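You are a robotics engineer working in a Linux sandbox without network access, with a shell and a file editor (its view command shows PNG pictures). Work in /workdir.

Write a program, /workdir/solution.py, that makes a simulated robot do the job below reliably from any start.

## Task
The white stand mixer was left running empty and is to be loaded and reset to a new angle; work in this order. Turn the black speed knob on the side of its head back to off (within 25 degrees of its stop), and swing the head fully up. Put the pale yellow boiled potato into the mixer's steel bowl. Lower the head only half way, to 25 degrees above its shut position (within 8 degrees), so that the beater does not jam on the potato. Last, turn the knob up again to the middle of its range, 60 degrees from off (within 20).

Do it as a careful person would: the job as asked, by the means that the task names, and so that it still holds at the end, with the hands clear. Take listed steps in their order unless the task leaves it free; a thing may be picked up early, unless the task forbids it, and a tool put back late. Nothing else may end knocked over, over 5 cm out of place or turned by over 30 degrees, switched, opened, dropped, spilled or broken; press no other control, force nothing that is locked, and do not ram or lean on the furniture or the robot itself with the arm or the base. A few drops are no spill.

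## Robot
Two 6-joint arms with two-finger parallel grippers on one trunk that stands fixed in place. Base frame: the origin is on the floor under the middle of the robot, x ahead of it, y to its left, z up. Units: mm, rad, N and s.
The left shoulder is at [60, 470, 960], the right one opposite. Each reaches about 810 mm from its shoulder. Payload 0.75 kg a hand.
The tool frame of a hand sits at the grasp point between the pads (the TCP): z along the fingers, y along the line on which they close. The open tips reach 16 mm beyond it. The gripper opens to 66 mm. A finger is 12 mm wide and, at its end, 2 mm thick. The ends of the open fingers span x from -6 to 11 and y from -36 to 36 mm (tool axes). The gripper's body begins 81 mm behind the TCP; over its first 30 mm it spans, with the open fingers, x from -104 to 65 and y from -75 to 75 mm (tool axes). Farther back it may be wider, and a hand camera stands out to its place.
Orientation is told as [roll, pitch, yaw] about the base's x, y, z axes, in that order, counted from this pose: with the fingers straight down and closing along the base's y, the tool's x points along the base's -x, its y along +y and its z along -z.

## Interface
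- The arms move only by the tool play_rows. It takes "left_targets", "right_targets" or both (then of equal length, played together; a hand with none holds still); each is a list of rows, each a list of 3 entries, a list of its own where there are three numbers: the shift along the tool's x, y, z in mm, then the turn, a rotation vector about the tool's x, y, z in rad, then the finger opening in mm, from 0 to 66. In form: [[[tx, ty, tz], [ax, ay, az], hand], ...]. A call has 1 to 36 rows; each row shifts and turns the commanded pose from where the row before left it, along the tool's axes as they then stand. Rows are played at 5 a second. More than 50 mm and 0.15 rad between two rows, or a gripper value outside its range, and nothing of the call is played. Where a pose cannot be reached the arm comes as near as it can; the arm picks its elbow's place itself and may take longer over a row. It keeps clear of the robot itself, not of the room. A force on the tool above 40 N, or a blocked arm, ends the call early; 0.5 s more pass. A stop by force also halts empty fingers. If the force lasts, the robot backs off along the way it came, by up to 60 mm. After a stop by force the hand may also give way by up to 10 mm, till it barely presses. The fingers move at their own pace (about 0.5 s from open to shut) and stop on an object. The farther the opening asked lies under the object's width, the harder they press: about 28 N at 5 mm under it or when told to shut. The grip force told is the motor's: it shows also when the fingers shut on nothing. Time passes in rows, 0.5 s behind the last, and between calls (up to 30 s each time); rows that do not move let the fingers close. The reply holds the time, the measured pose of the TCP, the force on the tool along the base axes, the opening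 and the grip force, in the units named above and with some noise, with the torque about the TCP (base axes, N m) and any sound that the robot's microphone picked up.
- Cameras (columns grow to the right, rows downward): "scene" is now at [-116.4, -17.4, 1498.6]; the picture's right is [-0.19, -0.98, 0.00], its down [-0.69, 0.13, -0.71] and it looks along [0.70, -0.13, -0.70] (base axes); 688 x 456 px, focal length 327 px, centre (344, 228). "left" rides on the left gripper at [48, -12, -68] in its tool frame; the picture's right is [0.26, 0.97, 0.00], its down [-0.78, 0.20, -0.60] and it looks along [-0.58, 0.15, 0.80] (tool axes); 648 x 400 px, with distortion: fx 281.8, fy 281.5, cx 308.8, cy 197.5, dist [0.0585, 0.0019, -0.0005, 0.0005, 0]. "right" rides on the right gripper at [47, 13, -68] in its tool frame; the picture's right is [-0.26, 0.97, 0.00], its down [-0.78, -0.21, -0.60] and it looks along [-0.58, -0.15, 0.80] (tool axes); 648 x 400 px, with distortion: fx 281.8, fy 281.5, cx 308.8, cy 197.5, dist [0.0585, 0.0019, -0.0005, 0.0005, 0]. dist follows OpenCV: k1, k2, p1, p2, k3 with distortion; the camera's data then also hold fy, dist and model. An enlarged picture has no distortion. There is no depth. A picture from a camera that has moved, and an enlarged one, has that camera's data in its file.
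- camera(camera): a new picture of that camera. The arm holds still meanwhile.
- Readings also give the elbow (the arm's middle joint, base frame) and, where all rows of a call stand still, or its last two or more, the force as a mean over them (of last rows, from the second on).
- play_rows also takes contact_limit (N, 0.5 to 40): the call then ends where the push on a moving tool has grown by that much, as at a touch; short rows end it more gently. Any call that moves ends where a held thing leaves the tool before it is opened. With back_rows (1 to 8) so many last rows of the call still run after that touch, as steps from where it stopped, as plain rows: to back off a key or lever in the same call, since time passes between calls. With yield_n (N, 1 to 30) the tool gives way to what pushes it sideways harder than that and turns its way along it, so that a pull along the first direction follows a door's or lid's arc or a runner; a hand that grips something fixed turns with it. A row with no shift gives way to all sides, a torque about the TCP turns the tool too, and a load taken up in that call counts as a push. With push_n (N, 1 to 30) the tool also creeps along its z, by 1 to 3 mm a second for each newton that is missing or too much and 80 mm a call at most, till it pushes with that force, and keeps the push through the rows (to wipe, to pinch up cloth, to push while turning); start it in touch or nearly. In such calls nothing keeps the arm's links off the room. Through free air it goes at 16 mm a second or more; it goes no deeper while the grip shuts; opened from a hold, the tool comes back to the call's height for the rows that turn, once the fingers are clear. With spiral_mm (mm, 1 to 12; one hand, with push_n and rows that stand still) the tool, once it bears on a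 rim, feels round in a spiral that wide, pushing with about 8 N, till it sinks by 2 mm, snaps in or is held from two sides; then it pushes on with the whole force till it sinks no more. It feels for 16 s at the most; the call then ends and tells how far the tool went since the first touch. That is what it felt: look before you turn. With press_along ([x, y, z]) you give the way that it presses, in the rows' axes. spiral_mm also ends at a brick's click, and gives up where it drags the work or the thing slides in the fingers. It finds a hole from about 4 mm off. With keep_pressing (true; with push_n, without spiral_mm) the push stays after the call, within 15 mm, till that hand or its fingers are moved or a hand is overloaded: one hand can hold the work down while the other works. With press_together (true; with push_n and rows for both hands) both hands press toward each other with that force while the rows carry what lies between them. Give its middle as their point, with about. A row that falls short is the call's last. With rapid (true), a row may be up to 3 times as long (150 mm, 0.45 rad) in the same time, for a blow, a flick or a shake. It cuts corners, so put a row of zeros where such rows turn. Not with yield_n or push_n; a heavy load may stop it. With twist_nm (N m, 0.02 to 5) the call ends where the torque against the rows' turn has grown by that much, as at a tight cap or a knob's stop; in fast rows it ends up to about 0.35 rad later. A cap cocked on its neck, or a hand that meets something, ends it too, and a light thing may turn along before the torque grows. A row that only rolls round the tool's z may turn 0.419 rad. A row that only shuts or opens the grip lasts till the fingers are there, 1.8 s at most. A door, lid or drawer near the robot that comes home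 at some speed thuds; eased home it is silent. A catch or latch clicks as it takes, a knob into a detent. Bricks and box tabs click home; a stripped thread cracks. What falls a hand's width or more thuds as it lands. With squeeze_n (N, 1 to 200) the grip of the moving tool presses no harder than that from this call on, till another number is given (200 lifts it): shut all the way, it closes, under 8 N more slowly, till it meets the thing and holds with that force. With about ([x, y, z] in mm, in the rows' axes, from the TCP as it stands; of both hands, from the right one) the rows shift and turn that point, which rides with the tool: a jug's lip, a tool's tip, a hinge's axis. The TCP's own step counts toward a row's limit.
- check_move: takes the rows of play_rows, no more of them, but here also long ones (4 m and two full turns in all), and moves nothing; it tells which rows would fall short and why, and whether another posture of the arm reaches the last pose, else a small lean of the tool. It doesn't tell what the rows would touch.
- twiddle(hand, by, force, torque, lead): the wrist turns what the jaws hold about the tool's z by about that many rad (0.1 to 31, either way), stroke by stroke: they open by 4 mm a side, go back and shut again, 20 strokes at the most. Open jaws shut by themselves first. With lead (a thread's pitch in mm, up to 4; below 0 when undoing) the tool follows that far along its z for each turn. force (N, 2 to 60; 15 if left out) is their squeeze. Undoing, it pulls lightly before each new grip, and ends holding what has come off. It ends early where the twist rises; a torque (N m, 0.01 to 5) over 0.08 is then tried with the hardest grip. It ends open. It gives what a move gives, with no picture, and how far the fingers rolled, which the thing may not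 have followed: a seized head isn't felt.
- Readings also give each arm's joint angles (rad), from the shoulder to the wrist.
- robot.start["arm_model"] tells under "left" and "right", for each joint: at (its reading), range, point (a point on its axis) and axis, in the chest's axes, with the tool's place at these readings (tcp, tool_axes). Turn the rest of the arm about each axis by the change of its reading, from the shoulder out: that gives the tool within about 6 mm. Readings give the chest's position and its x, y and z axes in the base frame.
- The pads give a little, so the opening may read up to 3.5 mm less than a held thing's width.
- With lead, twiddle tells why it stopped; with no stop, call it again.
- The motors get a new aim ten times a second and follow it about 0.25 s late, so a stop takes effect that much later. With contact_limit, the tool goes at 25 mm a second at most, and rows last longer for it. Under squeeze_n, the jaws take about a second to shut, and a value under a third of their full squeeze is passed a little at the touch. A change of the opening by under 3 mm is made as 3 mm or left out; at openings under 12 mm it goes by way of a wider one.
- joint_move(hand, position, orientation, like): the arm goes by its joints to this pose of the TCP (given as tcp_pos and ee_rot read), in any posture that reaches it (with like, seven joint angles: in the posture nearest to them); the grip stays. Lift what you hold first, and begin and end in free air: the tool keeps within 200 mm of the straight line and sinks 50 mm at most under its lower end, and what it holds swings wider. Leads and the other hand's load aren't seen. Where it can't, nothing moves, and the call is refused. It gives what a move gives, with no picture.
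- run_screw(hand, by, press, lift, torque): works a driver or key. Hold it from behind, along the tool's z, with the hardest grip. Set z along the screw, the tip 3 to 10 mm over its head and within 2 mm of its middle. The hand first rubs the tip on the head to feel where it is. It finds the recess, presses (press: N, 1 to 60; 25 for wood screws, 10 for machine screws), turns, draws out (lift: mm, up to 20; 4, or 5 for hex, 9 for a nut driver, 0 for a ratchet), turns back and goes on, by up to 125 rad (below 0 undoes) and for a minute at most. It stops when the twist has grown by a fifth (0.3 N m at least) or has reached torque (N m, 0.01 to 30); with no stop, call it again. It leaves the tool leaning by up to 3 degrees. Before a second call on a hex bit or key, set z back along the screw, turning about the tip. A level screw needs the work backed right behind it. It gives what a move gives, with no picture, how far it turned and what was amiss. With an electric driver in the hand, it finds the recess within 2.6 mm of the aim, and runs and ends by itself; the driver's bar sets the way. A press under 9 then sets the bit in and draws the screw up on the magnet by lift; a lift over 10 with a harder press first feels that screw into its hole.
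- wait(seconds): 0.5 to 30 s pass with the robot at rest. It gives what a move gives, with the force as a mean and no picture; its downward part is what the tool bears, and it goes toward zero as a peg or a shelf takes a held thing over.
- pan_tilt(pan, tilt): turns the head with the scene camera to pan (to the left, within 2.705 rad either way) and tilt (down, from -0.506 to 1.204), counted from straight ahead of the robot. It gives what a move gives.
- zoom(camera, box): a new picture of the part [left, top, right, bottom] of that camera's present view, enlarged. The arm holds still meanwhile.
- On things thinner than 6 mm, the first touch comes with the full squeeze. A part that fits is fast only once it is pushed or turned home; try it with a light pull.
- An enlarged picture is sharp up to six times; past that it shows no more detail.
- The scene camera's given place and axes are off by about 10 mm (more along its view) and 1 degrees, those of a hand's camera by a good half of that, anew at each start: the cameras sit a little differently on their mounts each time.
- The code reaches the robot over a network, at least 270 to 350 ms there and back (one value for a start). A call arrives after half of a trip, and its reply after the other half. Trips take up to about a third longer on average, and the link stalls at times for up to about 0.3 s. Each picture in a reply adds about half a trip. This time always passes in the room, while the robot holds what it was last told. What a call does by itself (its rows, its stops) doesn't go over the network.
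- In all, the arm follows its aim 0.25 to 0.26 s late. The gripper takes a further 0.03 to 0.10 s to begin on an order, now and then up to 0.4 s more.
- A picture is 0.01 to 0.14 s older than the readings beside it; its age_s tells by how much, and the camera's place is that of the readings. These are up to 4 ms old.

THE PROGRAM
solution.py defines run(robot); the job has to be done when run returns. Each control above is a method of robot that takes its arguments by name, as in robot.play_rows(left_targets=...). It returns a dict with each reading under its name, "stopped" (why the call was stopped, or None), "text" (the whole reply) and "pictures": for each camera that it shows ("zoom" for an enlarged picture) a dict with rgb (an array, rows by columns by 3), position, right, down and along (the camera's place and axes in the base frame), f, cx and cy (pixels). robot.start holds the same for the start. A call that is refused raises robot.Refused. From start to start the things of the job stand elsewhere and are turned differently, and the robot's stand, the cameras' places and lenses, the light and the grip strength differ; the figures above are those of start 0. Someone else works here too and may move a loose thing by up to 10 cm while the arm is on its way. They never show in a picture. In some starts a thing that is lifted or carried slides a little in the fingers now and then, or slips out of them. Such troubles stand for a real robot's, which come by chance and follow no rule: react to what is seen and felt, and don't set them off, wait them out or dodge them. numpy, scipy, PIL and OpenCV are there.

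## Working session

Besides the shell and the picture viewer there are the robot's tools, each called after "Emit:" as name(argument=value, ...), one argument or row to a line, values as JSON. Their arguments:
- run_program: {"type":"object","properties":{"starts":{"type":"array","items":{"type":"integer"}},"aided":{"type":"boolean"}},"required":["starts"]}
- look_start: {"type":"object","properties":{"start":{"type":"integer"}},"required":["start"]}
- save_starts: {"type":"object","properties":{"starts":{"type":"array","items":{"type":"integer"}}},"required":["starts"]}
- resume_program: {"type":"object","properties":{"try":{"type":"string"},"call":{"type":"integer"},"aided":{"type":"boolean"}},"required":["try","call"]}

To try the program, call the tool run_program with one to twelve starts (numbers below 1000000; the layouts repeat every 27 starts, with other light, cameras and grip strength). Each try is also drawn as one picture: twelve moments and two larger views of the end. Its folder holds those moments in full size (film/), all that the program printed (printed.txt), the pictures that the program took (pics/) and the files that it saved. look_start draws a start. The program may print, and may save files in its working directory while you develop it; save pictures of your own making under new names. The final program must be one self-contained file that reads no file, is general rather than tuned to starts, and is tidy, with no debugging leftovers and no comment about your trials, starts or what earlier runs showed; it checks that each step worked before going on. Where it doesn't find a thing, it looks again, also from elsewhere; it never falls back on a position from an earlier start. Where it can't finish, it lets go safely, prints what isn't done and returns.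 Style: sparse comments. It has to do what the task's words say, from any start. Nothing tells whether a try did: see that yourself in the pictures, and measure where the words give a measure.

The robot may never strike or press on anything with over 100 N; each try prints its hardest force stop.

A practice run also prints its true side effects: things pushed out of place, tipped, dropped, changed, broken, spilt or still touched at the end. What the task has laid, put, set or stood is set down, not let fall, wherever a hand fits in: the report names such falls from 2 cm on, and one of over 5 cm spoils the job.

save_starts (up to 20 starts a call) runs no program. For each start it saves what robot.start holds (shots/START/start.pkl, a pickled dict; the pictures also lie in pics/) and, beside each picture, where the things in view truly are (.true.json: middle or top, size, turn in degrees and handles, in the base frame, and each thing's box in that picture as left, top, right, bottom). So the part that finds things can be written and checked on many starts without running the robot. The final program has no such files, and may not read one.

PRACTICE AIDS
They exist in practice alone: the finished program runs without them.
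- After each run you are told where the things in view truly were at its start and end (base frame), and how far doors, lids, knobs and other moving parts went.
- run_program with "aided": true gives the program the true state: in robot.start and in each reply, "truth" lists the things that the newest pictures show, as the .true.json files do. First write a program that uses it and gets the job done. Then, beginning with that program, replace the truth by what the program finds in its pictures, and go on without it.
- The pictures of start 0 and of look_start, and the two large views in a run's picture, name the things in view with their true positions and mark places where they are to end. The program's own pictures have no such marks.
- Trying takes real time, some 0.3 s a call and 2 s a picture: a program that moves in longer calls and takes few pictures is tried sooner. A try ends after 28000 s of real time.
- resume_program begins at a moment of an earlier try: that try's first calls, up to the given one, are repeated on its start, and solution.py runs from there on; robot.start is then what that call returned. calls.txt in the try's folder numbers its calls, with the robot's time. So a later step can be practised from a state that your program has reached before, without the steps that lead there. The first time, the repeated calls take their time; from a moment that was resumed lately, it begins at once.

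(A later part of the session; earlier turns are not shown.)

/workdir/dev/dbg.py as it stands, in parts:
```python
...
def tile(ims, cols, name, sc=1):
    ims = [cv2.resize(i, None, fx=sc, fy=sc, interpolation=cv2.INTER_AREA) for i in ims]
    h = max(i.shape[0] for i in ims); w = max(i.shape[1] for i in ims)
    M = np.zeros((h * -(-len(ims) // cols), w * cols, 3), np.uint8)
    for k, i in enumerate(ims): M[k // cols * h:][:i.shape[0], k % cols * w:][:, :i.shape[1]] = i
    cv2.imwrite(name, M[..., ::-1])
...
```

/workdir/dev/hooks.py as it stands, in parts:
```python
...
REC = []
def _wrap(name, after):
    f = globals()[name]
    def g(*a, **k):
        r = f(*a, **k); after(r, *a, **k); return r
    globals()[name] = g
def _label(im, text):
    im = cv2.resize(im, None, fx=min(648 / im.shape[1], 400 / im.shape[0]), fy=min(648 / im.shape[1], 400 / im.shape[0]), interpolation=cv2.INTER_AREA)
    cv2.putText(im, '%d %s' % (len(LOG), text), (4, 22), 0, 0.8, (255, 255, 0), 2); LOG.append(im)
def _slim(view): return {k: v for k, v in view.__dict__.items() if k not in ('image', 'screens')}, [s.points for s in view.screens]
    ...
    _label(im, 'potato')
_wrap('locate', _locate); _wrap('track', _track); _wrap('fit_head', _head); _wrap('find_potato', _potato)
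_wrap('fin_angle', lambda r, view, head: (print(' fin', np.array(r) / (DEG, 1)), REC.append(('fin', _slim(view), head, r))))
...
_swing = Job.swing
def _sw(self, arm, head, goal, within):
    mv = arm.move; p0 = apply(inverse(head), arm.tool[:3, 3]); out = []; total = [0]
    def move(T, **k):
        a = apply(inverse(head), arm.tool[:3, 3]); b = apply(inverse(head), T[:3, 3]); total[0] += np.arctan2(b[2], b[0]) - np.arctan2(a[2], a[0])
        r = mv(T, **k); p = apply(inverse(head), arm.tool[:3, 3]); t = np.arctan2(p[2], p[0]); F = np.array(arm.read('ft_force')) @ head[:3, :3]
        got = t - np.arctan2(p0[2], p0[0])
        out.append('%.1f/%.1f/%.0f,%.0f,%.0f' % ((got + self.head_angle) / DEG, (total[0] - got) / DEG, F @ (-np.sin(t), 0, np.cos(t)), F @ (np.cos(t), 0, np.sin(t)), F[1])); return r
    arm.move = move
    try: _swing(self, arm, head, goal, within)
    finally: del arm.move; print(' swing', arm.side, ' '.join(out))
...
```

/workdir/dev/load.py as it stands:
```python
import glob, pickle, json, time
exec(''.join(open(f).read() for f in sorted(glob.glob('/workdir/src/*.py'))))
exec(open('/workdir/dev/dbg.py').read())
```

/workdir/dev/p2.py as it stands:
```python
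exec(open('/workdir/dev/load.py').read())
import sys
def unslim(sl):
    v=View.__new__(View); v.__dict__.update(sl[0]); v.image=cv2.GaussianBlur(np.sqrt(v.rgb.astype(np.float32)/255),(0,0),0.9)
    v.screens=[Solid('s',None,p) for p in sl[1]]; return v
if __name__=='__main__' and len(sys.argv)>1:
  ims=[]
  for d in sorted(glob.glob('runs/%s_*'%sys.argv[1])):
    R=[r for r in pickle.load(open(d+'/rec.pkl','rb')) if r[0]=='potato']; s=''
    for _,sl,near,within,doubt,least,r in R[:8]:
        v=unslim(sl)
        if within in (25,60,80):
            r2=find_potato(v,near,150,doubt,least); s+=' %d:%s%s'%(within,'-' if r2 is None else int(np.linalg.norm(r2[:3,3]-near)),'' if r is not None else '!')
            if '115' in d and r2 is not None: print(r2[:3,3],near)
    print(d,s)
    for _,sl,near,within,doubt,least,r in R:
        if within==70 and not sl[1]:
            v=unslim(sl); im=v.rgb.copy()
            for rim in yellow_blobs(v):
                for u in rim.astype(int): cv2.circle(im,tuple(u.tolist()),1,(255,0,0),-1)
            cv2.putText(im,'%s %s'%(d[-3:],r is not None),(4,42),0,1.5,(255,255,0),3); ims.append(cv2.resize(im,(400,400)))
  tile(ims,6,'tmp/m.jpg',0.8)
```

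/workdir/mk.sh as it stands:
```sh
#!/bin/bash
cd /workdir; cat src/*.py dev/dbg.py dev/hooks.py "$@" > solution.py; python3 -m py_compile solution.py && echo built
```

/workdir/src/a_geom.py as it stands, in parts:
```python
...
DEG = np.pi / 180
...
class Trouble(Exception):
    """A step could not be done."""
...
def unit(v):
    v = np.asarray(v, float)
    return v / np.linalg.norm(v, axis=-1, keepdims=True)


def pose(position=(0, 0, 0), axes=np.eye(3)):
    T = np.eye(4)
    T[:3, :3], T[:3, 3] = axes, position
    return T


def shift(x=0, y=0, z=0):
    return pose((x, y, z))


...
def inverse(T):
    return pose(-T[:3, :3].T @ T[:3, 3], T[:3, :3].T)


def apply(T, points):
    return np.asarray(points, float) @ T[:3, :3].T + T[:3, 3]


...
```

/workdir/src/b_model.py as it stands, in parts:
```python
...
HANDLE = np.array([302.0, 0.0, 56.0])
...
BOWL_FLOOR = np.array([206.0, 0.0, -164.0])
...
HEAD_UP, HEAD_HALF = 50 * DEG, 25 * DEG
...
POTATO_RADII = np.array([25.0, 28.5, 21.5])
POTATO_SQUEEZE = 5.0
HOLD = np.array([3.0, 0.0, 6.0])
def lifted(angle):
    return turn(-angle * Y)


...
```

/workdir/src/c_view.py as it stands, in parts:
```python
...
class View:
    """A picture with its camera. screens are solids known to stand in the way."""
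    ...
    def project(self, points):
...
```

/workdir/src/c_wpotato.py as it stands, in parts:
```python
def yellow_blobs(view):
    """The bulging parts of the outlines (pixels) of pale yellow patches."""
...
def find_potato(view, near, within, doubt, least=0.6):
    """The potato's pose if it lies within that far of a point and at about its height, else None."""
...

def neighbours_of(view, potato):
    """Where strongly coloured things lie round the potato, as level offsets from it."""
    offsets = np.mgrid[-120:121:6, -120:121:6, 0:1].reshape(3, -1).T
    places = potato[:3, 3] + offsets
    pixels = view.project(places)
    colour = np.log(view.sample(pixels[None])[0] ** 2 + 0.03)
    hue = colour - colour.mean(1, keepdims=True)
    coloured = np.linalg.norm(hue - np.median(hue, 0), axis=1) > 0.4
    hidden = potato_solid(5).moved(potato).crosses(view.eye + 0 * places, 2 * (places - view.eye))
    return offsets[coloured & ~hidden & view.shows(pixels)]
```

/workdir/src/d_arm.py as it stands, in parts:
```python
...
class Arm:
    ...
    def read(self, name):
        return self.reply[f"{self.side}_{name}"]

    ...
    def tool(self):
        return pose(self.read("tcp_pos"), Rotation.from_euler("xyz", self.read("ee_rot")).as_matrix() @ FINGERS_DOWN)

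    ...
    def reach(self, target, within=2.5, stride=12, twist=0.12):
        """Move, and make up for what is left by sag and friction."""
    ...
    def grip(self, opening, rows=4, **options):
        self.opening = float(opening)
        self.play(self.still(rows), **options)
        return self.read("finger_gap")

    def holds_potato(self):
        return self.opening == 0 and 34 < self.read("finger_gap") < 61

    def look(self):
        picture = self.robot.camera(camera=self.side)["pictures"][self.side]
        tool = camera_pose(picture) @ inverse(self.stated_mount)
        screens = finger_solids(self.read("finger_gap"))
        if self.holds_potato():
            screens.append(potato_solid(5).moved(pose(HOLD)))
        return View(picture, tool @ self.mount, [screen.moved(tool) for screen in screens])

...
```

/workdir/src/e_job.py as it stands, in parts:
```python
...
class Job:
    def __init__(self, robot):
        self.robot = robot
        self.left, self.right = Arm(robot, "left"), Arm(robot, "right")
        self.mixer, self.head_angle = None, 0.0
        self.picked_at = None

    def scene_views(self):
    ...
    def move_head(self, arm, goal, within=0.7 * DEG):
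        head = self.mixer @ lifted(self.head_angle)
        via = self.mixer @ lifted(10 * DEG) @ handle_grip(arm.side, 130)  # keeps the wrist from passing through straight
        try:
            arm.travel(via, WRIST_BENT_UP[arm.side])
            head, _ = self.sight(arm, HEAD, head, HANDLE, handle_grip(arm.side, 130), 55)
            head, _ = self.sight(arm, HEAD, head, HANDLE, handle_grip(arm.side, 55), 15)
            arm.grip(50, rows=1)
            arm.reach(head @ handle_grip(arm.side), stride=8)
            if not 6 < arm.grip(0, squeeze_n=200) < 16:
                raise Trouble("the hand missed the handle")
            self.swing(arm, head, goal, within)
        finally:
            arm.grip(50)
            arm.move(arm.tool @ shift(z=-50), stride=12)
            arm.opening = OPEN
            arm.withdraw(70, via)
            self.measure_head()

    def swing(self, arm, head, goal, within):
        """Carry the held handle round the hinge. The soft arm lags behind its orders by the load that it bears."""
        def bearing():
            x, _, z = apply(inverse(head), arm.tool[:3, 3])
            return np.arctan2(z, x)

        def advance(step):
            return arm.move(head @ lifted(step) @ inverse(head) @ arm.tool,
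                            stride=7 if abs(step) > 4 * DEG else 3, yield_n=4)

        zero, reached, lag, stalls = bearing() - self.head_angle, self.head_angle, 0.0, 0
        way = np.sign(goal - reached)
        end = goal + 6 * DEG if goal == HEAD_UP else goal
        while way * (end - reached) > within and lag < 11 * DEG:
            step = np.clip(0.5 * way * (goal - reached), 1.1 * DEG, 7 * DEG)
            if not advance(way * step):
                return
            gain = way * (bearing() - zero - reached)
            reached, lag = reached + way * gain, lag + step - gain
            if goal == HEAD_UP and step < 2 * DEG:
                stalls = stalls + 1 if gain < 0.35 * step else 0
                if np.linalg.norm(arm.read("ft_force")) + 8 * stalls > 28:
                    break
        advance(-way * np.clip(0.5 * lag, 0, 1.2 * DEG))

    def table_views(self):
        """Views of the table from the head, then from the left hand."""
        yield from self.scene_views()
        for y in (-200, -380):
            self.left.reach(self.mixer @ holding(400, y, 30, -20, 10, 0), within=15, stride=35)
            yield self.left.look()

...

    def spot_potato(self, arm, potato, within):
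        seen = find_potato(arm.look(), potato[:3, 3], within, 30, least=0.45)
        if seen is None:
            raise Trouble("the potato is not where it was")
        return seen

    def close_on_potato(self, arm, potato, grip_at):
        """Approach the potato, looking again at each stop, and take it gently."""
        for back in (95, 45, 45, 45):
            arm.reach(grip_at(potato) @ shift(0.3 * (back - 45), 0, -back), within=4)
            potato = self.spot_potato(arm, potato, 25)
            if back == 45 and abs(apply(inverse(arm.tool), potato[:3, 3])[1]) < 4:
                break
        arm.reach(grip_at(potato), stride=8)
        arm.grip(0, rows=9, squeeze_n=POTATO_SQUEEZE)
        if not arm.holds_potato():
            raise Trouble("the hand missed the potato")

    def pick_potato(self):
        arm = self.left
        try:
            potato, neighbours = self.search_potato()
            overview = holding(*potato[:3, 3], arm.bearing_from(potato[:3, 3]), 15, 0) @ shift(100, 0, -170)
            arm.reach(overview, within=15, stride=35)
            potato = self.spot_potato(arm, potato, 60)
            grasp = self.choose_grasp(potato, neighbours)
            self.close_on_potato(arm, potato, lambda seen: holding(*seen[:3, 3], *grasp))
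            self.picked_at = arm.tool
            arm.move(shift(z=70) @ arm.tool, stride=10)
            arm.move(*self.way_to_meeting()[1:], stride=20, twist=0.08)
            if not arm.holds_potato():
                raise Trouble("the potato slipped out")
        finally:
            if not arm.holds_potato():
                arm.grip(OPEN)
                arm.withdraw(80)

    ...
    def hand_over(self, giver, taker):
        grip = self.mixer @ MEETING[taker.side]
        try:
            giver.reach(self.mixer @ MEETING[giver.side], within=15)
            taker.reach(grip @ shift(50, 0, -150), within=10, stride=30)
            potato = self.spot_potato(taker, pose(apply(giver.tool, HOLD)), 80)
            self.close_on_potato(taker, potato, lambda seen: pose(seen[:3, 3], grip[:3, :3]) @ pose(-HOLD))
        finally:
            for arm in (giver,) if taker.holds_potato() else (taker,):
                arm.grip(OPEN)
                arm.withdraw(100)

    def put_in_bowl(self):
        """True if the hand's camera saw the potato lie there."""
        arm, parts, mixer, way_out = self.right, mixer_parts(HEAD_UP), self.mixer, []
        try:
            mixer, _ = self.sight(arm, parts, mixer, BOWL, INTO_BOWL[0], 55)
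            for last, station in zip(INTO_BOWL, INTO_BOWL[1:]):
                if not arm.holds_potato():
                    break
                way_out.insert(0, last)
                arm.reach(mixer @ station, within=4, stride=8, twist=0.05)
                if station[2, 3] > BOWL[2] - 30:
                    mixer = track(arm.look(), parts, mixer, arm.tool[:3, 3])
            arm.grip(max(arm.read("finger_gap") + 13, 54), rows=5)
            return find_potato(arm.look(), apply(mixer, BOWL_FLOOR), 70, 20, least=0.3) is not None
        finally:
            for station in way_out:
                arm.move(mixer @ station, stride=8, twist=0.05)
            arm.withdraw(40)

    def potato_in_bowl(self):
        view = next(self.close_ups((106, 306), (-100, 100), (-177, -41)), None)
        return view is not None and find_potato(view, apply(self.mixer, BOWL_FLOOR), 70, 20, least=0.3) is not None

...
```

View /workdir/tmp/m.jpg

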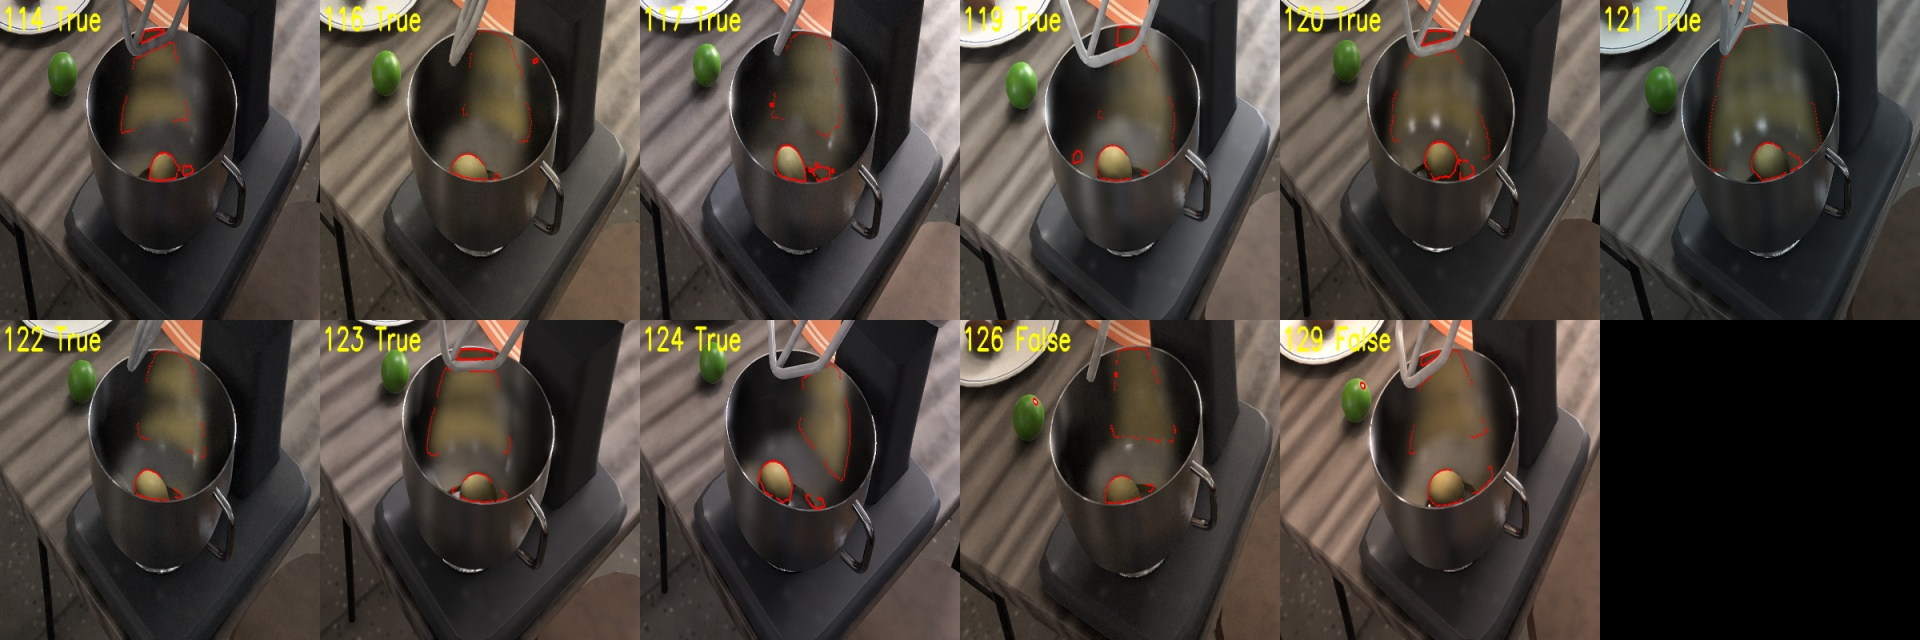

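```bash
cd /workdir && python3 - <<'E'
p='src/c_wpotato.py'; s=open(p).read()
s=s.replace('''def neighbours_of(''','''def glimpse_potato(view, near, within):
    """Whether a good part of a potato shows that close to a point."""
    for rim in yellow_blobs(view):
        if len(rim) >= 24:
            rays = view.rays(rim)
            way = unit(rays.mean(0))
            radius = np.linalg.norm(rays - way, axis=1).mean() * np.linalg.norm(near - view.eye)
            if radius > 0.6 * POTATO_RADII.mean() and np.linalg.norm(np.cross(near - view.eye, way)) < within:
                return True
    return False


def neighbours_of(''')
open(p,'w').write(s)
p='src/e_job.py'; s=open(p).read()
s=s.replace('''find_potato(view, apply(self.mixer, BOWL_FLOOR), 70, 20, least=0.3) is not None''','''glimpse_potato(view, apply(self.mixer, BOWL_FLOOR), 60)''')
s=s.replace('''find_potato(arm.look(), apply(mixer, BOWL_FLOOR), 70, 20, least=0.3) is not None''','''glimpse_potato(arm.look(), apply(mixer, BOWL_FLOOR), 60)''')
s=s.replace("self.picked_at = None\n","self.picked_at, self.leeway = None, 30\n")
a=s.index('    def spot_potato'); b=s.index('    def pick_potato')
s=s[:a]+'''    def spot_potato(self, arm, potato, doubt=0):
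        seen = find_potato(arm.look(), potato[:3, 3], self.leeway + doubt, 30, least=0.45)
        if seen is None:
            self.leeway = min(self.leeway + 25, 80)  # it has been moved, or the arm is further off in this posture
            raise Trouble("the potato is not where it was")
        return seen

    def close_on_potato(self, arm, potato, grip_at):
        """Approach the potato, looking again at each stop, and take it gently."""
        back = 95
        for count in range(7):
            arm.reach(grip_at(potato) @ shift(0.3 * (back - 45), 0, -back), within=4)
            potato = self.spot_potato(arm, potato)
            aside = abs(apply(inverse(arm.tool), potato[:3, 3])[1])
            if back == 45 and aside < 3 + count:
                break
            back = 45 if aside < 15 else 95
        else:
            raise Trouble("the hand does not line up with the potato")
        arm.reach(grip_at(potato), stride=8)
        arm.grip(0, rows=9, squeeze_n=POTATO_SQUEEZE)
        if not arm.holds_potato():
            raise Trouble("the hand missed the potato")

'''+s[b:]
s=s.replace("self.spot_potato(arm, potato, 60)","self.spot_potato(arm, potato, 25)").replace("pose(apply(giver.tool, HOLD)), 80)","pose(apply(giver.tool, HOLD)), 50)")
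s=s.replace("self.swing(arm, head, goal, within)","self.swing(arm, apply(head, HANDLE), goal, within)")
a=s.index('    def swing'); b=s.index('    def table_views')
s=s[:a]+'''    def swing(self, arm, handle, goal, within):
        """Carry the held handle round the hinge. The soft arm lags behind its orders by the load that it bears."""
        head = self.mixer @ lifted(self.head_angle)  # the wrist's angles are too unsure to give the arc's plane
        head = pose(handle - apply(head, HANDLE)) @ head

        def bearing():
            x, _, z = apply(inverse(head), arm.tool[:3, 3])
            return np.arctan2(z, x)

        def advance(step):
            stride = 7 if abs(step) > 4 * DEG else 3
            return arm.move(head @ lifted(step) @ inverse(head) @ arm.tool, stride=stride, yield_n=4)

        zero, reached, lag, stalls = bearing() - self.head_angle, self.head_angle, 0.0, 0
        way = np.sign(goal - reached)
        end = goal + 6 * DEG if goal == HEAD_UP else goal
        while way * (end - reached) > within and lag < 11 * DEG:
            step = np.clip(0.45 * way * (goal - reached), 1.1 * DEG, 7 * DEG)
            if not advance(way * step):
                return
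            gain = way * (bearing() - zero - reached)
            reached, lag = reached + way * gain, lag + step - gain
            stalls = stalls + 1 if way > 0 and reached > HEAD_UP - 7 * DEG and gain < 0.35 * step else 0
            if stalls and np.linalg.norm(arm.read("ft_force")) + 8 * stalls > 28:
                break
        advance(-way * np.clip(0.5 * lag, 0, 1.1 * DEG))

'''+s[b:]
open(p,'w').write(s)
p='dev/hooks.py'; s=open(p).read()
s=s.replace('def _sw(self, arm, head, goal, within):\n','def _sw(self, arm, handle, goal, within):\n    head = self.mixer @ lifted(self.head_angle); head = pose(handle - apply(head, HANDLE)) @ head\n').replace('_swing(self, arm, head, goal, within)','_swing(self, arm, handle, goal, within)')
s=s.replace("_wrap('locate', _locate);","""_wrap('glimpse_potato', lambda r, view, near, within: (REC.append(('glimpse', _slim(view), near, within, r)), _label(view.rgb.copy(), 'glimpse %s' % r)))
_wrap('locate', _locate);""")
open(p,'w').write(s)
E
cat > dev/p3.py <<'E'
import sys; sys.argv=sys.argv[:1]
exec(open('/workdir/dev/p2.py').read())
for d in sorted(glob.glob('runs/024_*')):
    R=[r for r in pickle.load(open(d+'/rec.pkl','rb')) if r[0]=='potato']
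    out=[glimpse_potato(unslim(sl),near,60) for _,sl,near,within,doubt,least,r in R if within==70]
    # empty bowl: the first head close-up
    res=[]
    for f in sorted(glob.glob(d+'/pics/*zoom*.png'))[:2]:
        j=json.load(open(f[:-4]+'.json')); j['rgb']=cv2.imread(f)[...,::-1]
        near=[r[2] for r in R if r[3]==70]
        if near: res.append(glimpse_potato(View(j),near[-1],60))
    print(d,out,res)
E
python3 dev/p3.py; ./mk.sh
```

```text
runs/024_start114 [False, True] [False, True]
runs/024_start115 [] []
runs/024_start116 [True, True] [False, False]
runs/024_start117 [True, True] [False, True]
runs/024_start119 [True, True] [False, False]
runs/024_start120 [True, True] [False, True]
runs/024_start121 [True, True] [False, True]
runs/024_start122 [True, True] [False, False]
runs/024_start123 [True, True] [False, False]
runs/024_start124 [True, True] [False, True]
runs/024_start126 [True, True] [False, True]
runs/024_start129 [True, True] [False, True]
built
```

Emit:
run_program(
  starts=[115,124,123,140,141,142,143,144,145,146,147,148],
)

```text
start 115: the program ran to its end; ended at 302 s after 156 calls; force stops 0; side effects: none; picture: runs/025_start115/film.png
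truly, at the start (base frame, mm): stand mixer speed dial middle [539.0, -232.0, 1048.0], turned to 60.0 degrees (shut 0.0, open 120.0); stand mixer head middle [538.0, -128.0, 1046.0], turned to -0.0 degrees (shut 0.0, open 50.0); boiled potato middle [686.0, 219.0, 781.0], turned -106.0 degrees; mixer bowl middle [468.0, -84.0, 876.0], turned -135.0 degrees
truly, at the end (base frame, mm): stand mixer speed dial middle [558.0, -251.0, 1063.0], turned to 60.1 degrees (shut 0.0, open 120.0); stand mixer head middle [561.0, -151.0, 1091.0], turned to 24.0 degrees (shut 0.0, open 50.0); boiled potato middle [508.0, -78.0, 829.0], turned -50.0 degrees; mixer bowl middle [468.0, -84.0, 876.0], turned -135.0 degrees; stand mixer beater middle [464.0, -54.0, 983.0], turned to 15870.5 degrees (shut 0.0, open 180.0); stand mixer middle [530.0, -120.0, 872.0], turned -135.0 degrees
truly, parts that move: stand mixer speed dial turns from 0 (shut) to 120 (open) degrees: 60 at the start, 0 to 61.5 on the way, 60.1 at the end; stand mixer head turns from 0 (shut) to 50 (open) degrees: -0 at the start, -0 to 50 on the way, 24 at the end; stand mixer beater turns from 0 (shut) to 180 (open) degrees: 6117 at the start, 6117 to 15870.5 on the way, 15870.5 at the end
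Trying to put the potato into the bowl: the potato is not where it was
Done.

start 124: the program ran to its end; ended at 277 s after 142 calls; force stops 1, the hardest at 40 N; side effects: none; picture: runs/025_start124/film.png
truly, at the start (base frame, mm): stand mixer speed dial middle [504.0, -196.0, 1048.0], turned to 60.0 degrees (shut 0.0, open 120.0); stand mixer head middle [503.0, -92.0, 1046.0], turned to -0.0 degrees (shut 0.0, open 50.0); boiled potato middle [619.0, 236.0, 781.0], turned -23.0 degrees; mixer bowl middle [433.0, -48.0, 876.0], turned -135.0 degrees
truly, at the end (base frame, mm): stand mixer speed dial middle [522.0, -215.0, 1063.0], turned to 60.2 degrees (shut 0.0, open 120.0); stand mixer head middle [525.0, -115.0, 1090.0], turned to 23.3 degrees (shut 0.0, open 50.0); boiled potato middle [467.0, -14.0, 832.0], turned -98.0 degrees; mixer bowl middle [433.0, -48.0, 876.0], turned -135.0 degrees; stand mixer beater middle [429.0, -19.0, 981.0], turned to 16043.3 degrees (shut 0.0, open 180.0); stand mixer middle [495.0, -85.0, 872.0], turned -135.0 degrees
truly, parts that move: stand mixer speed dial turns from 0 (shut) to 120 (open) degrees: 60 at the start, -0 to 61.1 on the way, 60.2 at the end; stand mixer head turns from 0 (shut) to 50 (open) degrees: -0 at the start, -0 to 50 on the way, 23.3 at the end; stand mixer beater turns from 0 (shut) to 180 (open) degrees: 6538.2 at the start, 6538.2 to 16043.3 on the way, 16043.3 at the end
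  !! right t 71.3 stopped in row 1 (right hand): the force on the tool passed its limit at 40 N (the readings 
Done.

start 123: the program ran to its end; ended at 315 s after 158 calls; force stops 1, the hardest at 40 N; side effects: none; picture: runs/025_start123/film.png
truly, at the start (base frame, mm): stand mixer speed dial middle [539.0, -161.0, 1048.0], turned to 60.0 degrees (shut 0.0, open 120.0); stand mixer head middle [538.0, -57.0, 1046.0], turned to -0.0 degrees (shut 0.0, open 50.0); boiled potato middle [633.0, 279.0, 781.0], turned 42.0 degrees; mixer bowl middle [468.0, -13.0, 876.0], turned -135.0 degrees
truly, at the end (base frame, mm): stand mixer speed dial middle [561.0, -183.0, 1065.0], turned to 60.2 degrees (shut 0.0, open 120.0); stand mixer head middle [566.0, -84.0, 1097.0], turned to 27.6 degrees (shut 0.0, open 50.0); boiled potato middle [501.0, -14.0, 829.0], turned -61.0 degrees; mixer bowl middle [468.0, -13.0, 876.0], turned -135.0 degrees; stand mixer beater middle [464.0, 17.0, 998.0], turned to 15708.5 degrees (shut 0.0, open 180.0); stand mixer middle [530.0, -50.0, 872.0], turned -135.0 degrees
truly, parts that move: stand mixer speed dial turns from 0 (shut) to 120 (open) degrees: 60 at the start, -0 to 61.1 on the way, 60.2 at the end; stand mixer head turns from 0 (shut) to 50 (open) degrees: -0 at the start, -0 to 49.8 on the way, 27.6 at the end; stand mixer beater turns from 0 (shut) to 180 (open) degrees: 6311.4 at the start, 6311.4 to 15708.5 on the way, 15708.5 at the end
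  !! right t 103.8 stopped in row 5 (right hand): the force on the tool passed its limit at 40 N (the readings
Done.

start 140: the program ran to its end; ended at 355 s after 189 calls; force stops 0; side effects: none; picture: runs/025_start140/film.png
truly, at the start (base frame, mm): stand mixer speed dial middle [539.0, -232.0, 1048.0], turned to 60.0 degrees (shut 0.0, open 120.0); stand mixer head middle [538.0, -128.0, 1046.0], turned to -0.0 degrees (shut 0.0, open 50.0); boiled potato middle [713.0, 185.0, 781.0], turned -102.0 degrees; mixer bowl middle [468.0, -84.0, 876.0], turned -135.0 degrees
truly, at the end (base frame, mm): stand mixer speed dial middle [557.0, -250.0, 1063.0], turned to 60.1 degrees (shut 0.0, open 120.0); stand mixer head middle [559.0, -149.0, 1089.0], turned to 22.6 degrees (shut 0.0, open 50.0); boiled potato middle [482.0, -44.0, 829.0], turned 136.0 degrees; mixer bowl middle [468.0, -83.0, 876.0], turned -135.0 degrees; stand mixer beater middle [465.0, -54.0, 978.0], turned to 15276.5 degrees (shut 0.0, open 180.0); stand mixer middle [530.0, -120.0, 872.0], turned -135.0 degrees
truly, parts that move: stand mixer speed dial turns from 0 (shut) to 120 (open) degrees: 60 at the start, 0 to 61.5 on the way, 60.1 at the end; stand mixer head turns from 0 (shut) to 50 (open) degrees: -0 at the start, -0 to 50 on the way, 22.6 at the end; stand mixer beater turns from 0 (shut) to 180 (open) degrees: 6369 at the start, 6369 to 15276.5 on the way, 15276.5 at the end
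Trying to put the potato into the bowl: the potato is not seen in the bowl
  !! left t 250.7 None [] F [-7.2  6.5 -0.4] q [0.62, 0.98, 0.0, 0.25, 0.0, 1.74, 0.14] time: 250.7|left_tcp_p
  !! left t 253.5 None [] F [ 0.6 -0.8 -1.5] q [0.62, 0.99, 0.0, 0.22, 0.0, 1.75, 0.13] time: 253.5|left_tcp_p
Trying to put the potato into the bowl: the left hand stopped 193 mm short
  !! left t 274.6 None [] F [-14.4   2.8  -2.7] q [0.19, 0.9, 0.0, 0.28, 0.15, 1.85, -0.87] time: 274.6|left_t
  !! left t 278.0 None [] F [-6.8  1.8  0.8] q [0.19, 0.9, 0.0, 0.23, 0.15, 1.89, -0.87] time: 278.0|left_tcp_
Trying to put the potato into the bowl: the potato is not in sight
Done.

start 141: the program ran to its end; ended at 279 s after 144 calls; force stops 1, the hardest at 40 N; side effects: none; picture: runs/025_start141/film.png
truly, at the start (base frame, mm): stand mixer speed dial middle [539.0, -232.0, 1048.0], turned to 60.0 degrees (shut 0.0, open 120.0); stand mixer head middle [538.0, -128.0, 1046.0], turned to -0.0 degrees (shut 0.0, open 50.0); boiled potato middle [682.0, 145.0, 781.0], turned 128.0 degrees; mixer bowl middle [468.0, -84.0, 876.0], turned -135.0 degrees
truly, at the end (base frame, mm): stand mixer speed dial middle [558.0, -251.0, 1063.0], turned to 60.0 degrees (shut 0.0, open 120.0); stand mixer head middle [561.0, -150.0, 1091.0], turned to 23.7 degrees (shut 0.0, open 50.0); boiled potato middle [491.0, -93.0, 828.0], turned 48.0 degrees; mixer bowl middle [468.0, -84.0, 876.0], turned -135.0 degrees; stand mixer beater middle [465.0, -54.0, 982.0], turned to 15168.5 degrees (shut 0.0, open 180.0); stand mixer middle [530.0, -120.0, 872.0], turned -135.0 degrees
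truly, parts that move: stand mixer speed dial turns from 0 (shut) to 120 (open) degrees: 60 at the start, -0 to 60 on the way, 60 at the end; stand mixer head turns from 0 (shut) to 50 (open) degrees: -0 at the start, -0 to 50 on the way, 23.7 at the end; stand mixer beater turns from 0 (shut) to 180 (open) degrees: 6419.4 at the start, 6419.4 to 15168.5 on the way, 15168.5 at the end
  !! right t 69.8 stopped in row 5 (right hand): the force on the tool passed its limit at 40 N (the readings 
Done.

start 142: the program ran to its end; ended at 283 s after 138 calls; force stops 0; side effects: none; picture: runs/025_start142/film.png
truly, at the start (base frame, mm): stand mixer speed dial middle [539.0, -232.0, 1048.0], turned to 60.0 degrees (shut 0.0, open 120.0); stand mixer head middle [538.0, -128.0, 1046.0], turned to -0.0 degrees (shut 0.0, open 50.0); boiled potato middle [686.0, 219.0, 781.0], turned -106.0 degrees; mixer bowl middle [468.0, -84.0, 876.0], turned -135.0 degrees
truly, at the end (base frame, mm): stand mixer speed dial middle [559.0, -252.0, 1064.0], turned to 60.1 degrees (shut 0.0, open 120.0); stand mixer head middle [563.0, -152.0, 1094.0], turned to 25.3 degrees (shut 0.0, open 50.0); boiled potato middle [498.0, -65.0, 829.0], turned 109.0 degrees; mixer bowl middle [468.0, -84.0, 876.0], turned -135.0 degrees; stand mixer beater middle [464.0, -54.0, 989.0], turned to 15690.4 degrees (shut 0.0, open 180.0); stand mixer middle [530.0, -120.0, 872.0], turned -135.0 degrees
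truly, parts that move: stand mixer speed dial turns from 0 (shut) to 120 (open) degrees: 60 at the start, -0 to 61.3 on the way, 60.1 at the end; stand mixer head turns from 0 (shut) to 50 (open) degrees: -0 at the start, -0 to 50 on the way, 25.3 at the end; stand mixer beater turns from 0 (shut) to 180 (open) degrees: 6351 at the start, 6351 to 15690.4 on the way, 15690.4 at the end
Done.

start 143: the program ran to its end; ended at 291 s after 144 calls; force stops 0; side effects: none; picture: runs/025_start143/film.png
truly, at the start (base frame, mm): stand mixer speed dial middle [539.0, -232.0, 1048.0], turned to 60.0 degrees (shut 0.0, open 120.0); stand mixer head middle [538.0, -128.0, 1046.0], turned to -0.0 degrees (shut 0.0, open 50.0); boiled potato middle [654.0, 217.0, 781.0], turned -76.0 degrees; mixer bowl middle [468.0, -84.0, 876.0], turned -135.0 degrees
truly, at the end (base frame, mm): stand mixer speed dial middle [558.0, -251.0, 1063.0], turned to 60.2 degrees (shut 0.0, open 120.0); stand mixer head middle [561.0, -150.0, 1091.0], turned to 23.6 degrees (shut 0.0, open 50.0); boiled potato middle [499.0, -67.0, 829.0], turned -136.0 degrees; mixer bowl middle [468.0, -84.0, 876.0], turned -135.0 degrees; stand mixer beater middle [464.0, -54.0, 982.0], turned to 15755.3 degrees (shut 0.0, open 180.0); stand mixer middle [530.0, -120.0, 872.0], turned -135.0 degrees
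truly, parts that move: stand mixer speed dial turns from 0 (shut) to 120 (open) degrees: 60 at the start, -0 to 60.5 on the way, 60.2 at the end; stand mixer head turns from 0 (shut) to 50 (open) degrees: -0 at the start, -0 to 50 on the way, 23.6 at the end; stand mixer beater turns from 0 (shut) to 180 (open) degrees: 6466.2 at the start, 6466.2 to 15755.3 on the way, 15755.3 at the end
Done.

start 144: the program ran to its end; ended at 315 s after 153 calls; force stops 0; side effects: none; picture: runs/025_start144/film.png
truly, at the start (base frame, mm): stand mixer speed dial middle [539.0, -232.0, 1048.0], turned to 60.0 degrees (shut 0.0, open 120.0); stand mixer head middle [538.0, -128.0, 1046.0], turned to -0.0 degrees (shut 0.0, open 50.0); boiled potato middle [684.0, 209.0, 781.0], turned 170.0 degrees; mixer bowl middle [468.0, -84.0, 876.0], turned -135.0 degrees
truly, at the end (base frame, mm): stand mixer speed dial middle [557.0, -250.0, 1063.0], turned to 60.0 degrees (shut 0.0, open 120.0); stand mixer head middle [559.0, -149.0, 1089.0], turned to 22.6 degrees (shut 0.0, open 50.0); boiled potato middle [494.0, -84.0, 828.0], turned 23.0 degrees; mixer bowl middle [468.0, -84.0, 876.0], turned -135.0 degrees; stand mixer beater middle [465.0, -54.0, 978.0], turned to 16392.5 degrees (shut 0.0, open 180.0); stand mixer middle [530.0, -120.0, 872.0], turned -135.0 degrees
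truly, parts that move: stand mixer speed dial turns from 0 (shut) to 120 (open) degrees: 60 at the start, -0 to 61.5 on the way, 60 at the end; stand mixer head turns from 0 (shut) to 50 (open) degrees: -0 at the start, -0 to 50 on the way, 22.6 at the end; stand mixer beater turns from 0 (shut) to 180 (open) degrees: 6315 at the start, 6315 to 16392.5 on the way, 16392.5 at the end
Trying to put the potato into the bowl: the potato is not where it was
Trying to put the potato into the bowl: the potato is not where it was
Done.

start 145: the program ran to its end; ended at 295 s after 155 calls; force stops 0; side effects: none; picture: runs/025_start145/film.png
truly, at the start (base frame, mm): stand mixer speed dial middle [504.0, -196.0, 1048.0], turned to 60.0 degrees (shut 0.0, open 120.0); stand mixer head middle [503.0, -92.0, 1046.0], turned to -0.0 degrees (shut 0.0, open 50.0); boiled potato middle [564.0, 197.0, 781.0], turned 46.0 degrees; mixer bowl middle [433.0, -48.0, 876.0], turned -135.0 degrees
truly, at the end (base frame, mm): stand mixer speed dial middle [523.0, -216.0, 1064.0], turned to 60.1 degrees (shut 0.0, open 120.0); stand mixer head middle [526.0, -116.0, 1092.0], turned to 24.2 degrees (shut 0.0, open 50.0); boiled potato middle [448.0, -13.0, 829.0], turned -38.0 degrees; mixer bowl middle [433.0, -48.0, 876.0], turned -135.0 degrees; stand mixer beater middle [429.0, -19.0, 984.0], turned to 14869.7 degrees (shut 0.0, open 180.0); stand mixer middle [495.0, -85.0, 872.0], turned -135.0 degrees
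truly, parts that move: stand mixer speed dial turns from 0 (shut) to 120 (open) degrees: 60 at the start, -0 to 60.2 on the way, 60.1 at the end; stand mixer head turns from 0 (shut) to 50 (open) degrees: -0 at the start, -0 to 50 on the way, 24.2 at the end; stand mixer beater turns from 0 (shut) to 180 (open) degrees: 6055.8 at the start, 6055.8 to 14869.7 on the way, 14869.7 at the end
Trying to put the potato into the bowl: the potato is not where it was
Done.

start 146: the program ran to its end; ended at 296 s after 155 calls; force stops 0; side effects: none; picture: runs/025_start146/film.png
truly, at the start (base frame, mm): stand mixer speed dial middle [539.0, -232.0, 1048.0], turned to 60.0 degrees (shut 0.0, open 120.0); stand mixer head middle [538.0, -128.0, 1046.0], turned to -0.0 degrees (shut 0.0, open 50.0); boiled potato middle [626.0, 182.0, 781.0], turned -24.0 degrees; mixer bowl middle [468.0, -84.0, 876.0], turned -135.0 degrees
truly, at the end (base frame, mm): stand mixer speed dial middle [560.0, -252.0, 1064.0], turned to 60.2 degrees (shut 0.0, open 120.0); stand mixer head middle [563.0, -153.0, 1094.0], turned to 25.6 degrees (shut 0.0, open 50.0); boiled potato middle [485.0, -94.0, 829.0], turned 5.0 degrees; mixer bowl middle [468.0, -84.0, 876.0], turned -135.0 degrees; stand mixer beater middle [464.0, -54.0, 990.0], turned to 14898.5 degrees (shut 0.0, open 180.0); stand mixer middle [530.0, -120.0, 872.0], turned -135.0 degrees
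truly, parts that move: stand mixer speed dial turns from 0 (shut) to 120 (open) degrees: 60 at the start, -0 to 61.2 on the way, 60.2 at the end; stand mixer head turns from 0 (shut) to 50 (open) degrees: -0 at the start, -0 to 50 on the way, 25.6 at the end; stand mixer beater turns from 0 (shut) to 180 (open) degrees: 6091.8 at the start, 6091.8 to 14898.5 on the way, 14898.5 at the end
Trying to put the potato into the bowl: the potato is not where it was
Trying to put the potato into the bowl: the potato is not seen in the bowl
Done.

start 147: the program ran to its end; ended at 291 s after 145 calls; force stops 1, the hardest at 40 N; side effects: none; picture: runs/025_start147/film.png
truly, at the start (base frame, mm): stand mixer speed dial middle [539.0, -232.0, 1048.0], turned to 60.0 degrees (shut 0.0, open 120.0); stand mixer head middle [538.0, -128.0, 1046.0], turned to -0.0 degrees (shut 0.0, open 50.0); boiled potato middle [657.0, 183.0, 781.0], turned -155.0 degrees; mixer bowl middle [468.0, -84.0, 876.0], turned -135.0 degrees
truly, at the end (base frame, mm): stand mixer speed dial middle [558.0, -251.0, 1063.0], turned to 60.0 degrees (shut 0.0, open 120.0); stand mixer head middle [561.0, -150.0, 1091.0], turned to 23.7 degrees (shut 0.0, open 50.0); boiled potato middle [504.0, -81.0, 828.0], turned -67.0 degrees; mixer bowl middle [468.0, -83.0, 876.0], turned -135.0 degrees; stand mixer beater middle [464.0, -54.0, 982.0], turned to 15114.5 degrees (shut 0.0, open 180.0); stand mixer middle [530.0, -120.0, 872.0], turned -135.0 degrees
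truly, parts that move: stand mixer speed dial turns from 0 (shut) to 120 (open) degrees: 60 at the start, -0 to 61.7 on the way, 60 at the end; stand mixer head turns from 0 (shut) to 50 (open) degrees: -0 at the start, -0 to 50 on the way, 23.7 at the end; stand mixer beater turns from 0 (shut) to 180 (open) degrees: 6163.8 at the start, 6163.8 to 15114.5 on the way, 15114.5 at the end
  !! right t 70.7 stopped in row 3 (right hand): the force on the tool passed its limit at 40 N (the readings 
Done.

start 148: the program ran to its end; ended at 290 s after 142 calls; force stops 1, the hardest at 40 N; side effects: none; picture: runs/025_start148/film.png
truly, at the start (base frame, mm): stand mixer speed dial middle [539.0, -232.0, 1048.0], turned to 60.0 degrees (shut 0.0, open 120.0); stand mixer head middle [538.0, -128.0, 1046.0], turned to -0.0 degrees (shut 0.0, open 50.0); boiled potato middle [646.0, 221.0, 781.0], turned 53.0 degrees; mixer bowl middle [468.0, -84.0, 876.0], turned -135.0 degrees
truly, at the end (base frame, mm): stand mixer speed dial middle [559.0, -252.0, 1064.0], turned to 59.7 degrees (shut 0.0, open 120.0); stand mixer head middle [562.0, -152.0, 1093.0], turned to 24.8 degrees (shut 0.0, open 50.0); boiled potato middle [505.0, -83.0, 828.0], turned 116.0 degrees; mixer bowl middle [468.0, -83.0, 876.0], turned -135.0 degrees; stand mixer beater middle [464.0, -54.0, 987.0], turned to 16514.9 degrees (shut 0.0, open 180.0); stand mixer middle [530.0, -120.0, 872.0], turned -135.0 degrees
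truly, parts that move: stand mixer speed dial turns from 0 (shut) to 120 (open) degrees: 60 at the start, -0 to 63.7 on the way, 59.7 at the end; stand mixer head turns from 0 (shut) to 50 (open) degrees: -0 at the start, -0 to 50 on the way, 24.8 at the end; stand mixer beater turns from 0 (shut) to 180 (open) degrees: 6412.2 at the start, 6412.2 to 16514.9 on the way, 16514.9 at the end
  !! right t 74.2 stopped in row 3 (right hand): the force on the tool passed its limit at 40 N (the readings 
Done.
```

```bash
cd /workdir && for d in runs/025_*; do echo ${d: -3} $(grep -E "swing r" $d/full.txt | head -1 | cut -c13-300); done; grep -h "potato_in_bowl\|put_in_bowl" runs/025_*/full.txt | awk '{printf "%s/%s ", $7,$8}'
```

```text
115 1.4/5.6/-22,1,11 9.7/4.3/-17,-1,3 17.4/3.6/-16,-4,-1 24.6/3.4/-15,-3,-8 32.0/3.0/-13,-8,-3 39.6/2.4/-13,-8,-3 45.6/1.1/-8,-16,7 47.9/0.7/-12,-19,13 48.1/1.7/-18,-18,18 48.1/0.8/4,6,-26
123 26.8/2.8/-14,-6,14 34.4/2.2/-12,-12,13 42.2/1.4/-11,-14,8 47.6/-0.4/-10,-17,6 50.1/-1.8/2,9,-10
124 1.4/5.6/-22,-3,7 9.7/4.3/-16,-5,1 17.3/3.7/-16,-8,-1 24.5/3.5/-16,-9,-2 32.1/2.9/-14,-13,0 39.9/2.1/-13,-15,2 45.7/0.8/-10,-22,7 49.1/-0.7/-8,-23,3 49.7/-0.2/-13,-30,13 49.8/0.8/-0,-7,5
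140 28.3/2.2/-15,-5,9 35.5/2.0/-12,-7,8 42.7/1.4/-11,-11,8 47.2/0.1/-6,-13,20 49.3/-0.7/-8,-12,19 49.6/0.1/-9,-4,15 49.6/1.2/-8,-0,10 49.7/0.6/2,9,-20
141 1.1/5.9/-23,0,15 9.5/4.5/-18,-2,5 16.0/5.0/-16,-2,3 22.9/5.1/-16,-2,1 29.9/5.1/-15,-3,1 37.2/4.8/-13,-8,1 44.0/3.8/-10,-12,11 45.8/4.6/-17,-18,22 45.8/6.5/5,11,-9
142 1.1/5.9/-22,1,11 9.4/4.6/-17,-2,4 17.0/4.0/-17,-2,-1 24.1/3.9/-13,-3,-6 31.1/3.9/-15,-5,-6 38.5/3.5/-13,-11,-3 44.5/2.6/-11,-11,4 47.9/1.7/-12,-16,9 48.1/2.6/-16,-14,13 48.1/1.5/4,8,-26
143 2.7/4.3/-20,-0,2 10.7/3.3/-14,-4,-1 18.2/2.8/-15,-8,-1 25.5/2.5/-14,-8,-1 32.9/2.1/-14,-9,-1 40.4/1.6/-11,-15,3 45.4/0.9/-10,-20,6 48.1/0.3/-8,-20,15 50.2/-0.7/-7,-21,16 51.5/-0.9/-9,-24,21 51.7/0.0/-15,-25,27 51.7/0.0/-14,-24,25
144 2.5/4.5/-20,1,6 10.5/3.5/-16,-2,-1 17.6/3.4/-16,-3,0 24.7/3.3/-16,-6,-1 32.2/2.8/-14,-8,1 40.2/1.8/-11,-15,3 45.6/0.9/-10,-19,14 48.0/0.4/-9,-20,16 48.2/1.3/-19,-23,28 48.1/0.7/-11,-18,6
145 2.1/4.9/-21,1,4 10.2/3.8/-18,-1,-1 17.9/3.1/-13,-1,-8 25.4/2.6/-16,-6,-4 32.9/2.1/-14,-8,-4 40.8/1.2/-10,-4,-12 46.3/-0.1/-9,-10,-6 48.9/-1.1/-10,-20,1 49.1/-0.2/-15,-24,8 49.1/-0.1/-15,-23,7
146 1.8/5.2/-21,-3,14 9.9/4.1/-16,-4,5 16.9/4.1/-17,-7,7 23.8/4.2/-15,-9,6 30.6/4.4/-16,-8,2 37.8/4.2/-13,-10,4 43.6/3.9/-10,-15,4 47.0/3.4/-11,-21,6 49.2/2.6/-10,-23,2 50.6/2.2/-7,-15,11 51.9/2.0/-8,-22,19 52.1/2.9/-13,-19,20 52.1/1.9/3,9,-26
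147 1.7/5.3/-21,4,3 9.9/4.1/-17,-2,2 17.2/3.8/-15,-5,-2 24.2/3.8/-16,-3,-4 31.5/3.5/-14,-6,-2 39.3/2.7/-11,-12,-1 45.7/1.2/-9,-19,15 48.8/-0.0/-9,-20,16 49.3/0.6/-15,-24,23 49.4/1.6/4,10,-9
148 2.3/4.7/-21,2,2 10.3/3.7/-17,-4,1 17.5/3.5/-17,-6,-3 24.7/3.3/-15,-7,-2 32.0/3.0/-14,-10,-2 39.5/2.5/-13,-12,0 45.4/1.3/-10,-21,-1 48.4/0.4/-9,-21,14 48.9/1.0/-15,-25,24 48.9/2.1/1,-2,2
23/True 7/True 34/True 7/True 24/True 7/True 22/False 6/False 0/False 10/False 22/True 24/False 7/True 25/True 5/True 21/True 4/True 23/False 5/True 22/True 6/True 24/False 7/False 0/True 23/True 3/False 22/True 2/False 
```

```bash
cd /workdir && cat > dev/p4.py <<'E'
import sys; A=sys.argv[1:]; sys.argv=sys.argv[:1]
exec(open('/workdir/dev/p2.py').read())
ims=[]
for d in sorted(glob.glob('runs/%s_*'%A[0])):
    for _,sl,near,within,r in [r for r in pickle.load(open(d+'/rec.pkl','rb')) if r[0]=='glimpse']:
        v=unslim(sl)
        if glimpse_potato(v,near,within): continue
        im=v.rgb.copy()
        for rim in yellow_blobs(v):
            for u in rim.astype(int): cv2.circle(im,tuple(u.tolist()),2,(255,0,0),-1)
        cv2.circle(im,tuple(v.project(near).astype(int).tolist()),6,(0,255,255),-1)
        cv2.putText(im,'%s %s'%(d[-3:],r),(4,42),0,1.5,(255,255,0),3); ims.append(cv2.resize(im,(400,320)))
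print(len(ims))
if ims: tile(ims,5,'tmp/m.jpg',0.9)
E
python3 dev/p4.py 025; grep -A22 "not seen in" runs/025_start140/full.txt | cut -c1-140; grep -B3 -A3 "not where" runs/025_start144/full.txt | cut -c1-140
```

```text
10
Trying to put the potato into the bowl: the potato is not seen in the bowl
== potato_in_bowl t 244.0 peak F 0 False gaps 66.0 65.6
 #26 potato (array([ 755.2, -121.3,  773.3]), array([150.6, -87.4,   1.8]), 13)
  !! left t 250.7 None [] F [-7.2  6.5 -0.4] q [0.62, 0.98, 0.0, 0.25, 0.0, 1.74, 0.14] time: 250.7|left_tcp_pos: [545.9, 119.0, 983.4]|left
  !! left t 253.5 None [] F [ 0.6 -0.8 -1.5] q [0.62, 0.99, 0.0, 0.22, 0.0, 1.75, 0.13] time: 253.5|left_tcp_pos: [546.1, 118.9, 985.4]|left
Trying to put the potato into the bowl: the left hand stopped 193 mm short
== potato_in_bowl t 257.8 peak F 10 False gaps 66.0 65.6
 #28 potato None
 #29 potato None
 #30 potato None
 #31 potato None
 #32 potato None
 #33 potato None
  !! left t 274.6 None [] F [-14.4   2.8  -2.7] q [0.19, 0.9, 0.0, 0.28, 0.15, 1.85, -0.87] time: 274.6|left_tcp_pos: [613.7, 332.9, 1020.6]
 #34 potato None
  !! left t 278.0 None [] F [-6.8  1.8  0.8] q [0.19, 0.9, 0.0, 0.23, 0.15, 1.89, -0.87] time: 278.0|left_tcp_pos: [611.5, 333.8, 1030.1]|le
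Trying to put the potato into the bowl: the potato is not in sight
== potato_in_bowl t 281.6 peak F 22 True gaps 66.0 65.6
 #36 locate sup 0.76 [ 9.4 15.7 -4.1] [ 2.   4.8 -1.9]
 #37 locate sup 0.65 [0.9 2.1 0.4] [ 0.1 -0.3  0.5]
 grip right 10.7 33.2 t 299.1
== swing t 312.4 peak F 18  gaps 66.0 10.7
 swing right 44.8/-1.4/7,-0,-14 37.2/-0.8/7,2,-2 31.2/-0.3/7,3,1 27.7/0.4/5,4,-0 26.0/0.9/6,4,3 24.5/1.3/6,4,3 24.4/1.4/5,4,4
 #5 head sup 0.80 angle 51.2 [ 0.7  1.6  0.3  0.   0.  -0.2]
 #6 potato (array([670.9, 238.8, 751.6]), array([ 97.4, 259.4,  -3.6]), 134)
 #7 potato None
Trying to put the potato into the bowl: the potato is not where it was
 #8 potato (array([670.3, 239. , 751.5]), array([ 96.8, 259.5,  -3.7]), 135)
 #9 potato (array([698.8, 193.1, 778.7]), array([ 28.5, -45.9,  27.2]), 138)
== choose_grasp t 105.2 peak F 19 (np.float64(171.55218450785623), 50, 0) gaps 66.0 66.0
 #10 potato None
Trying to put the potato into the bowl: the potato is not where it was
 #11 potato (array([674.4, 181.6, 749.8]), array([100.9, 202.1,  -5.4]), -28)
 #12 potato (array([687.1, 140. , 790.5]), array([ 12.6, -41.5,  40.6]), -2)
== choose_grasp t 123.7 peak F 17 (np.float64(137.23251018519784), 50, 0) gaps 66.0 66.0
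```

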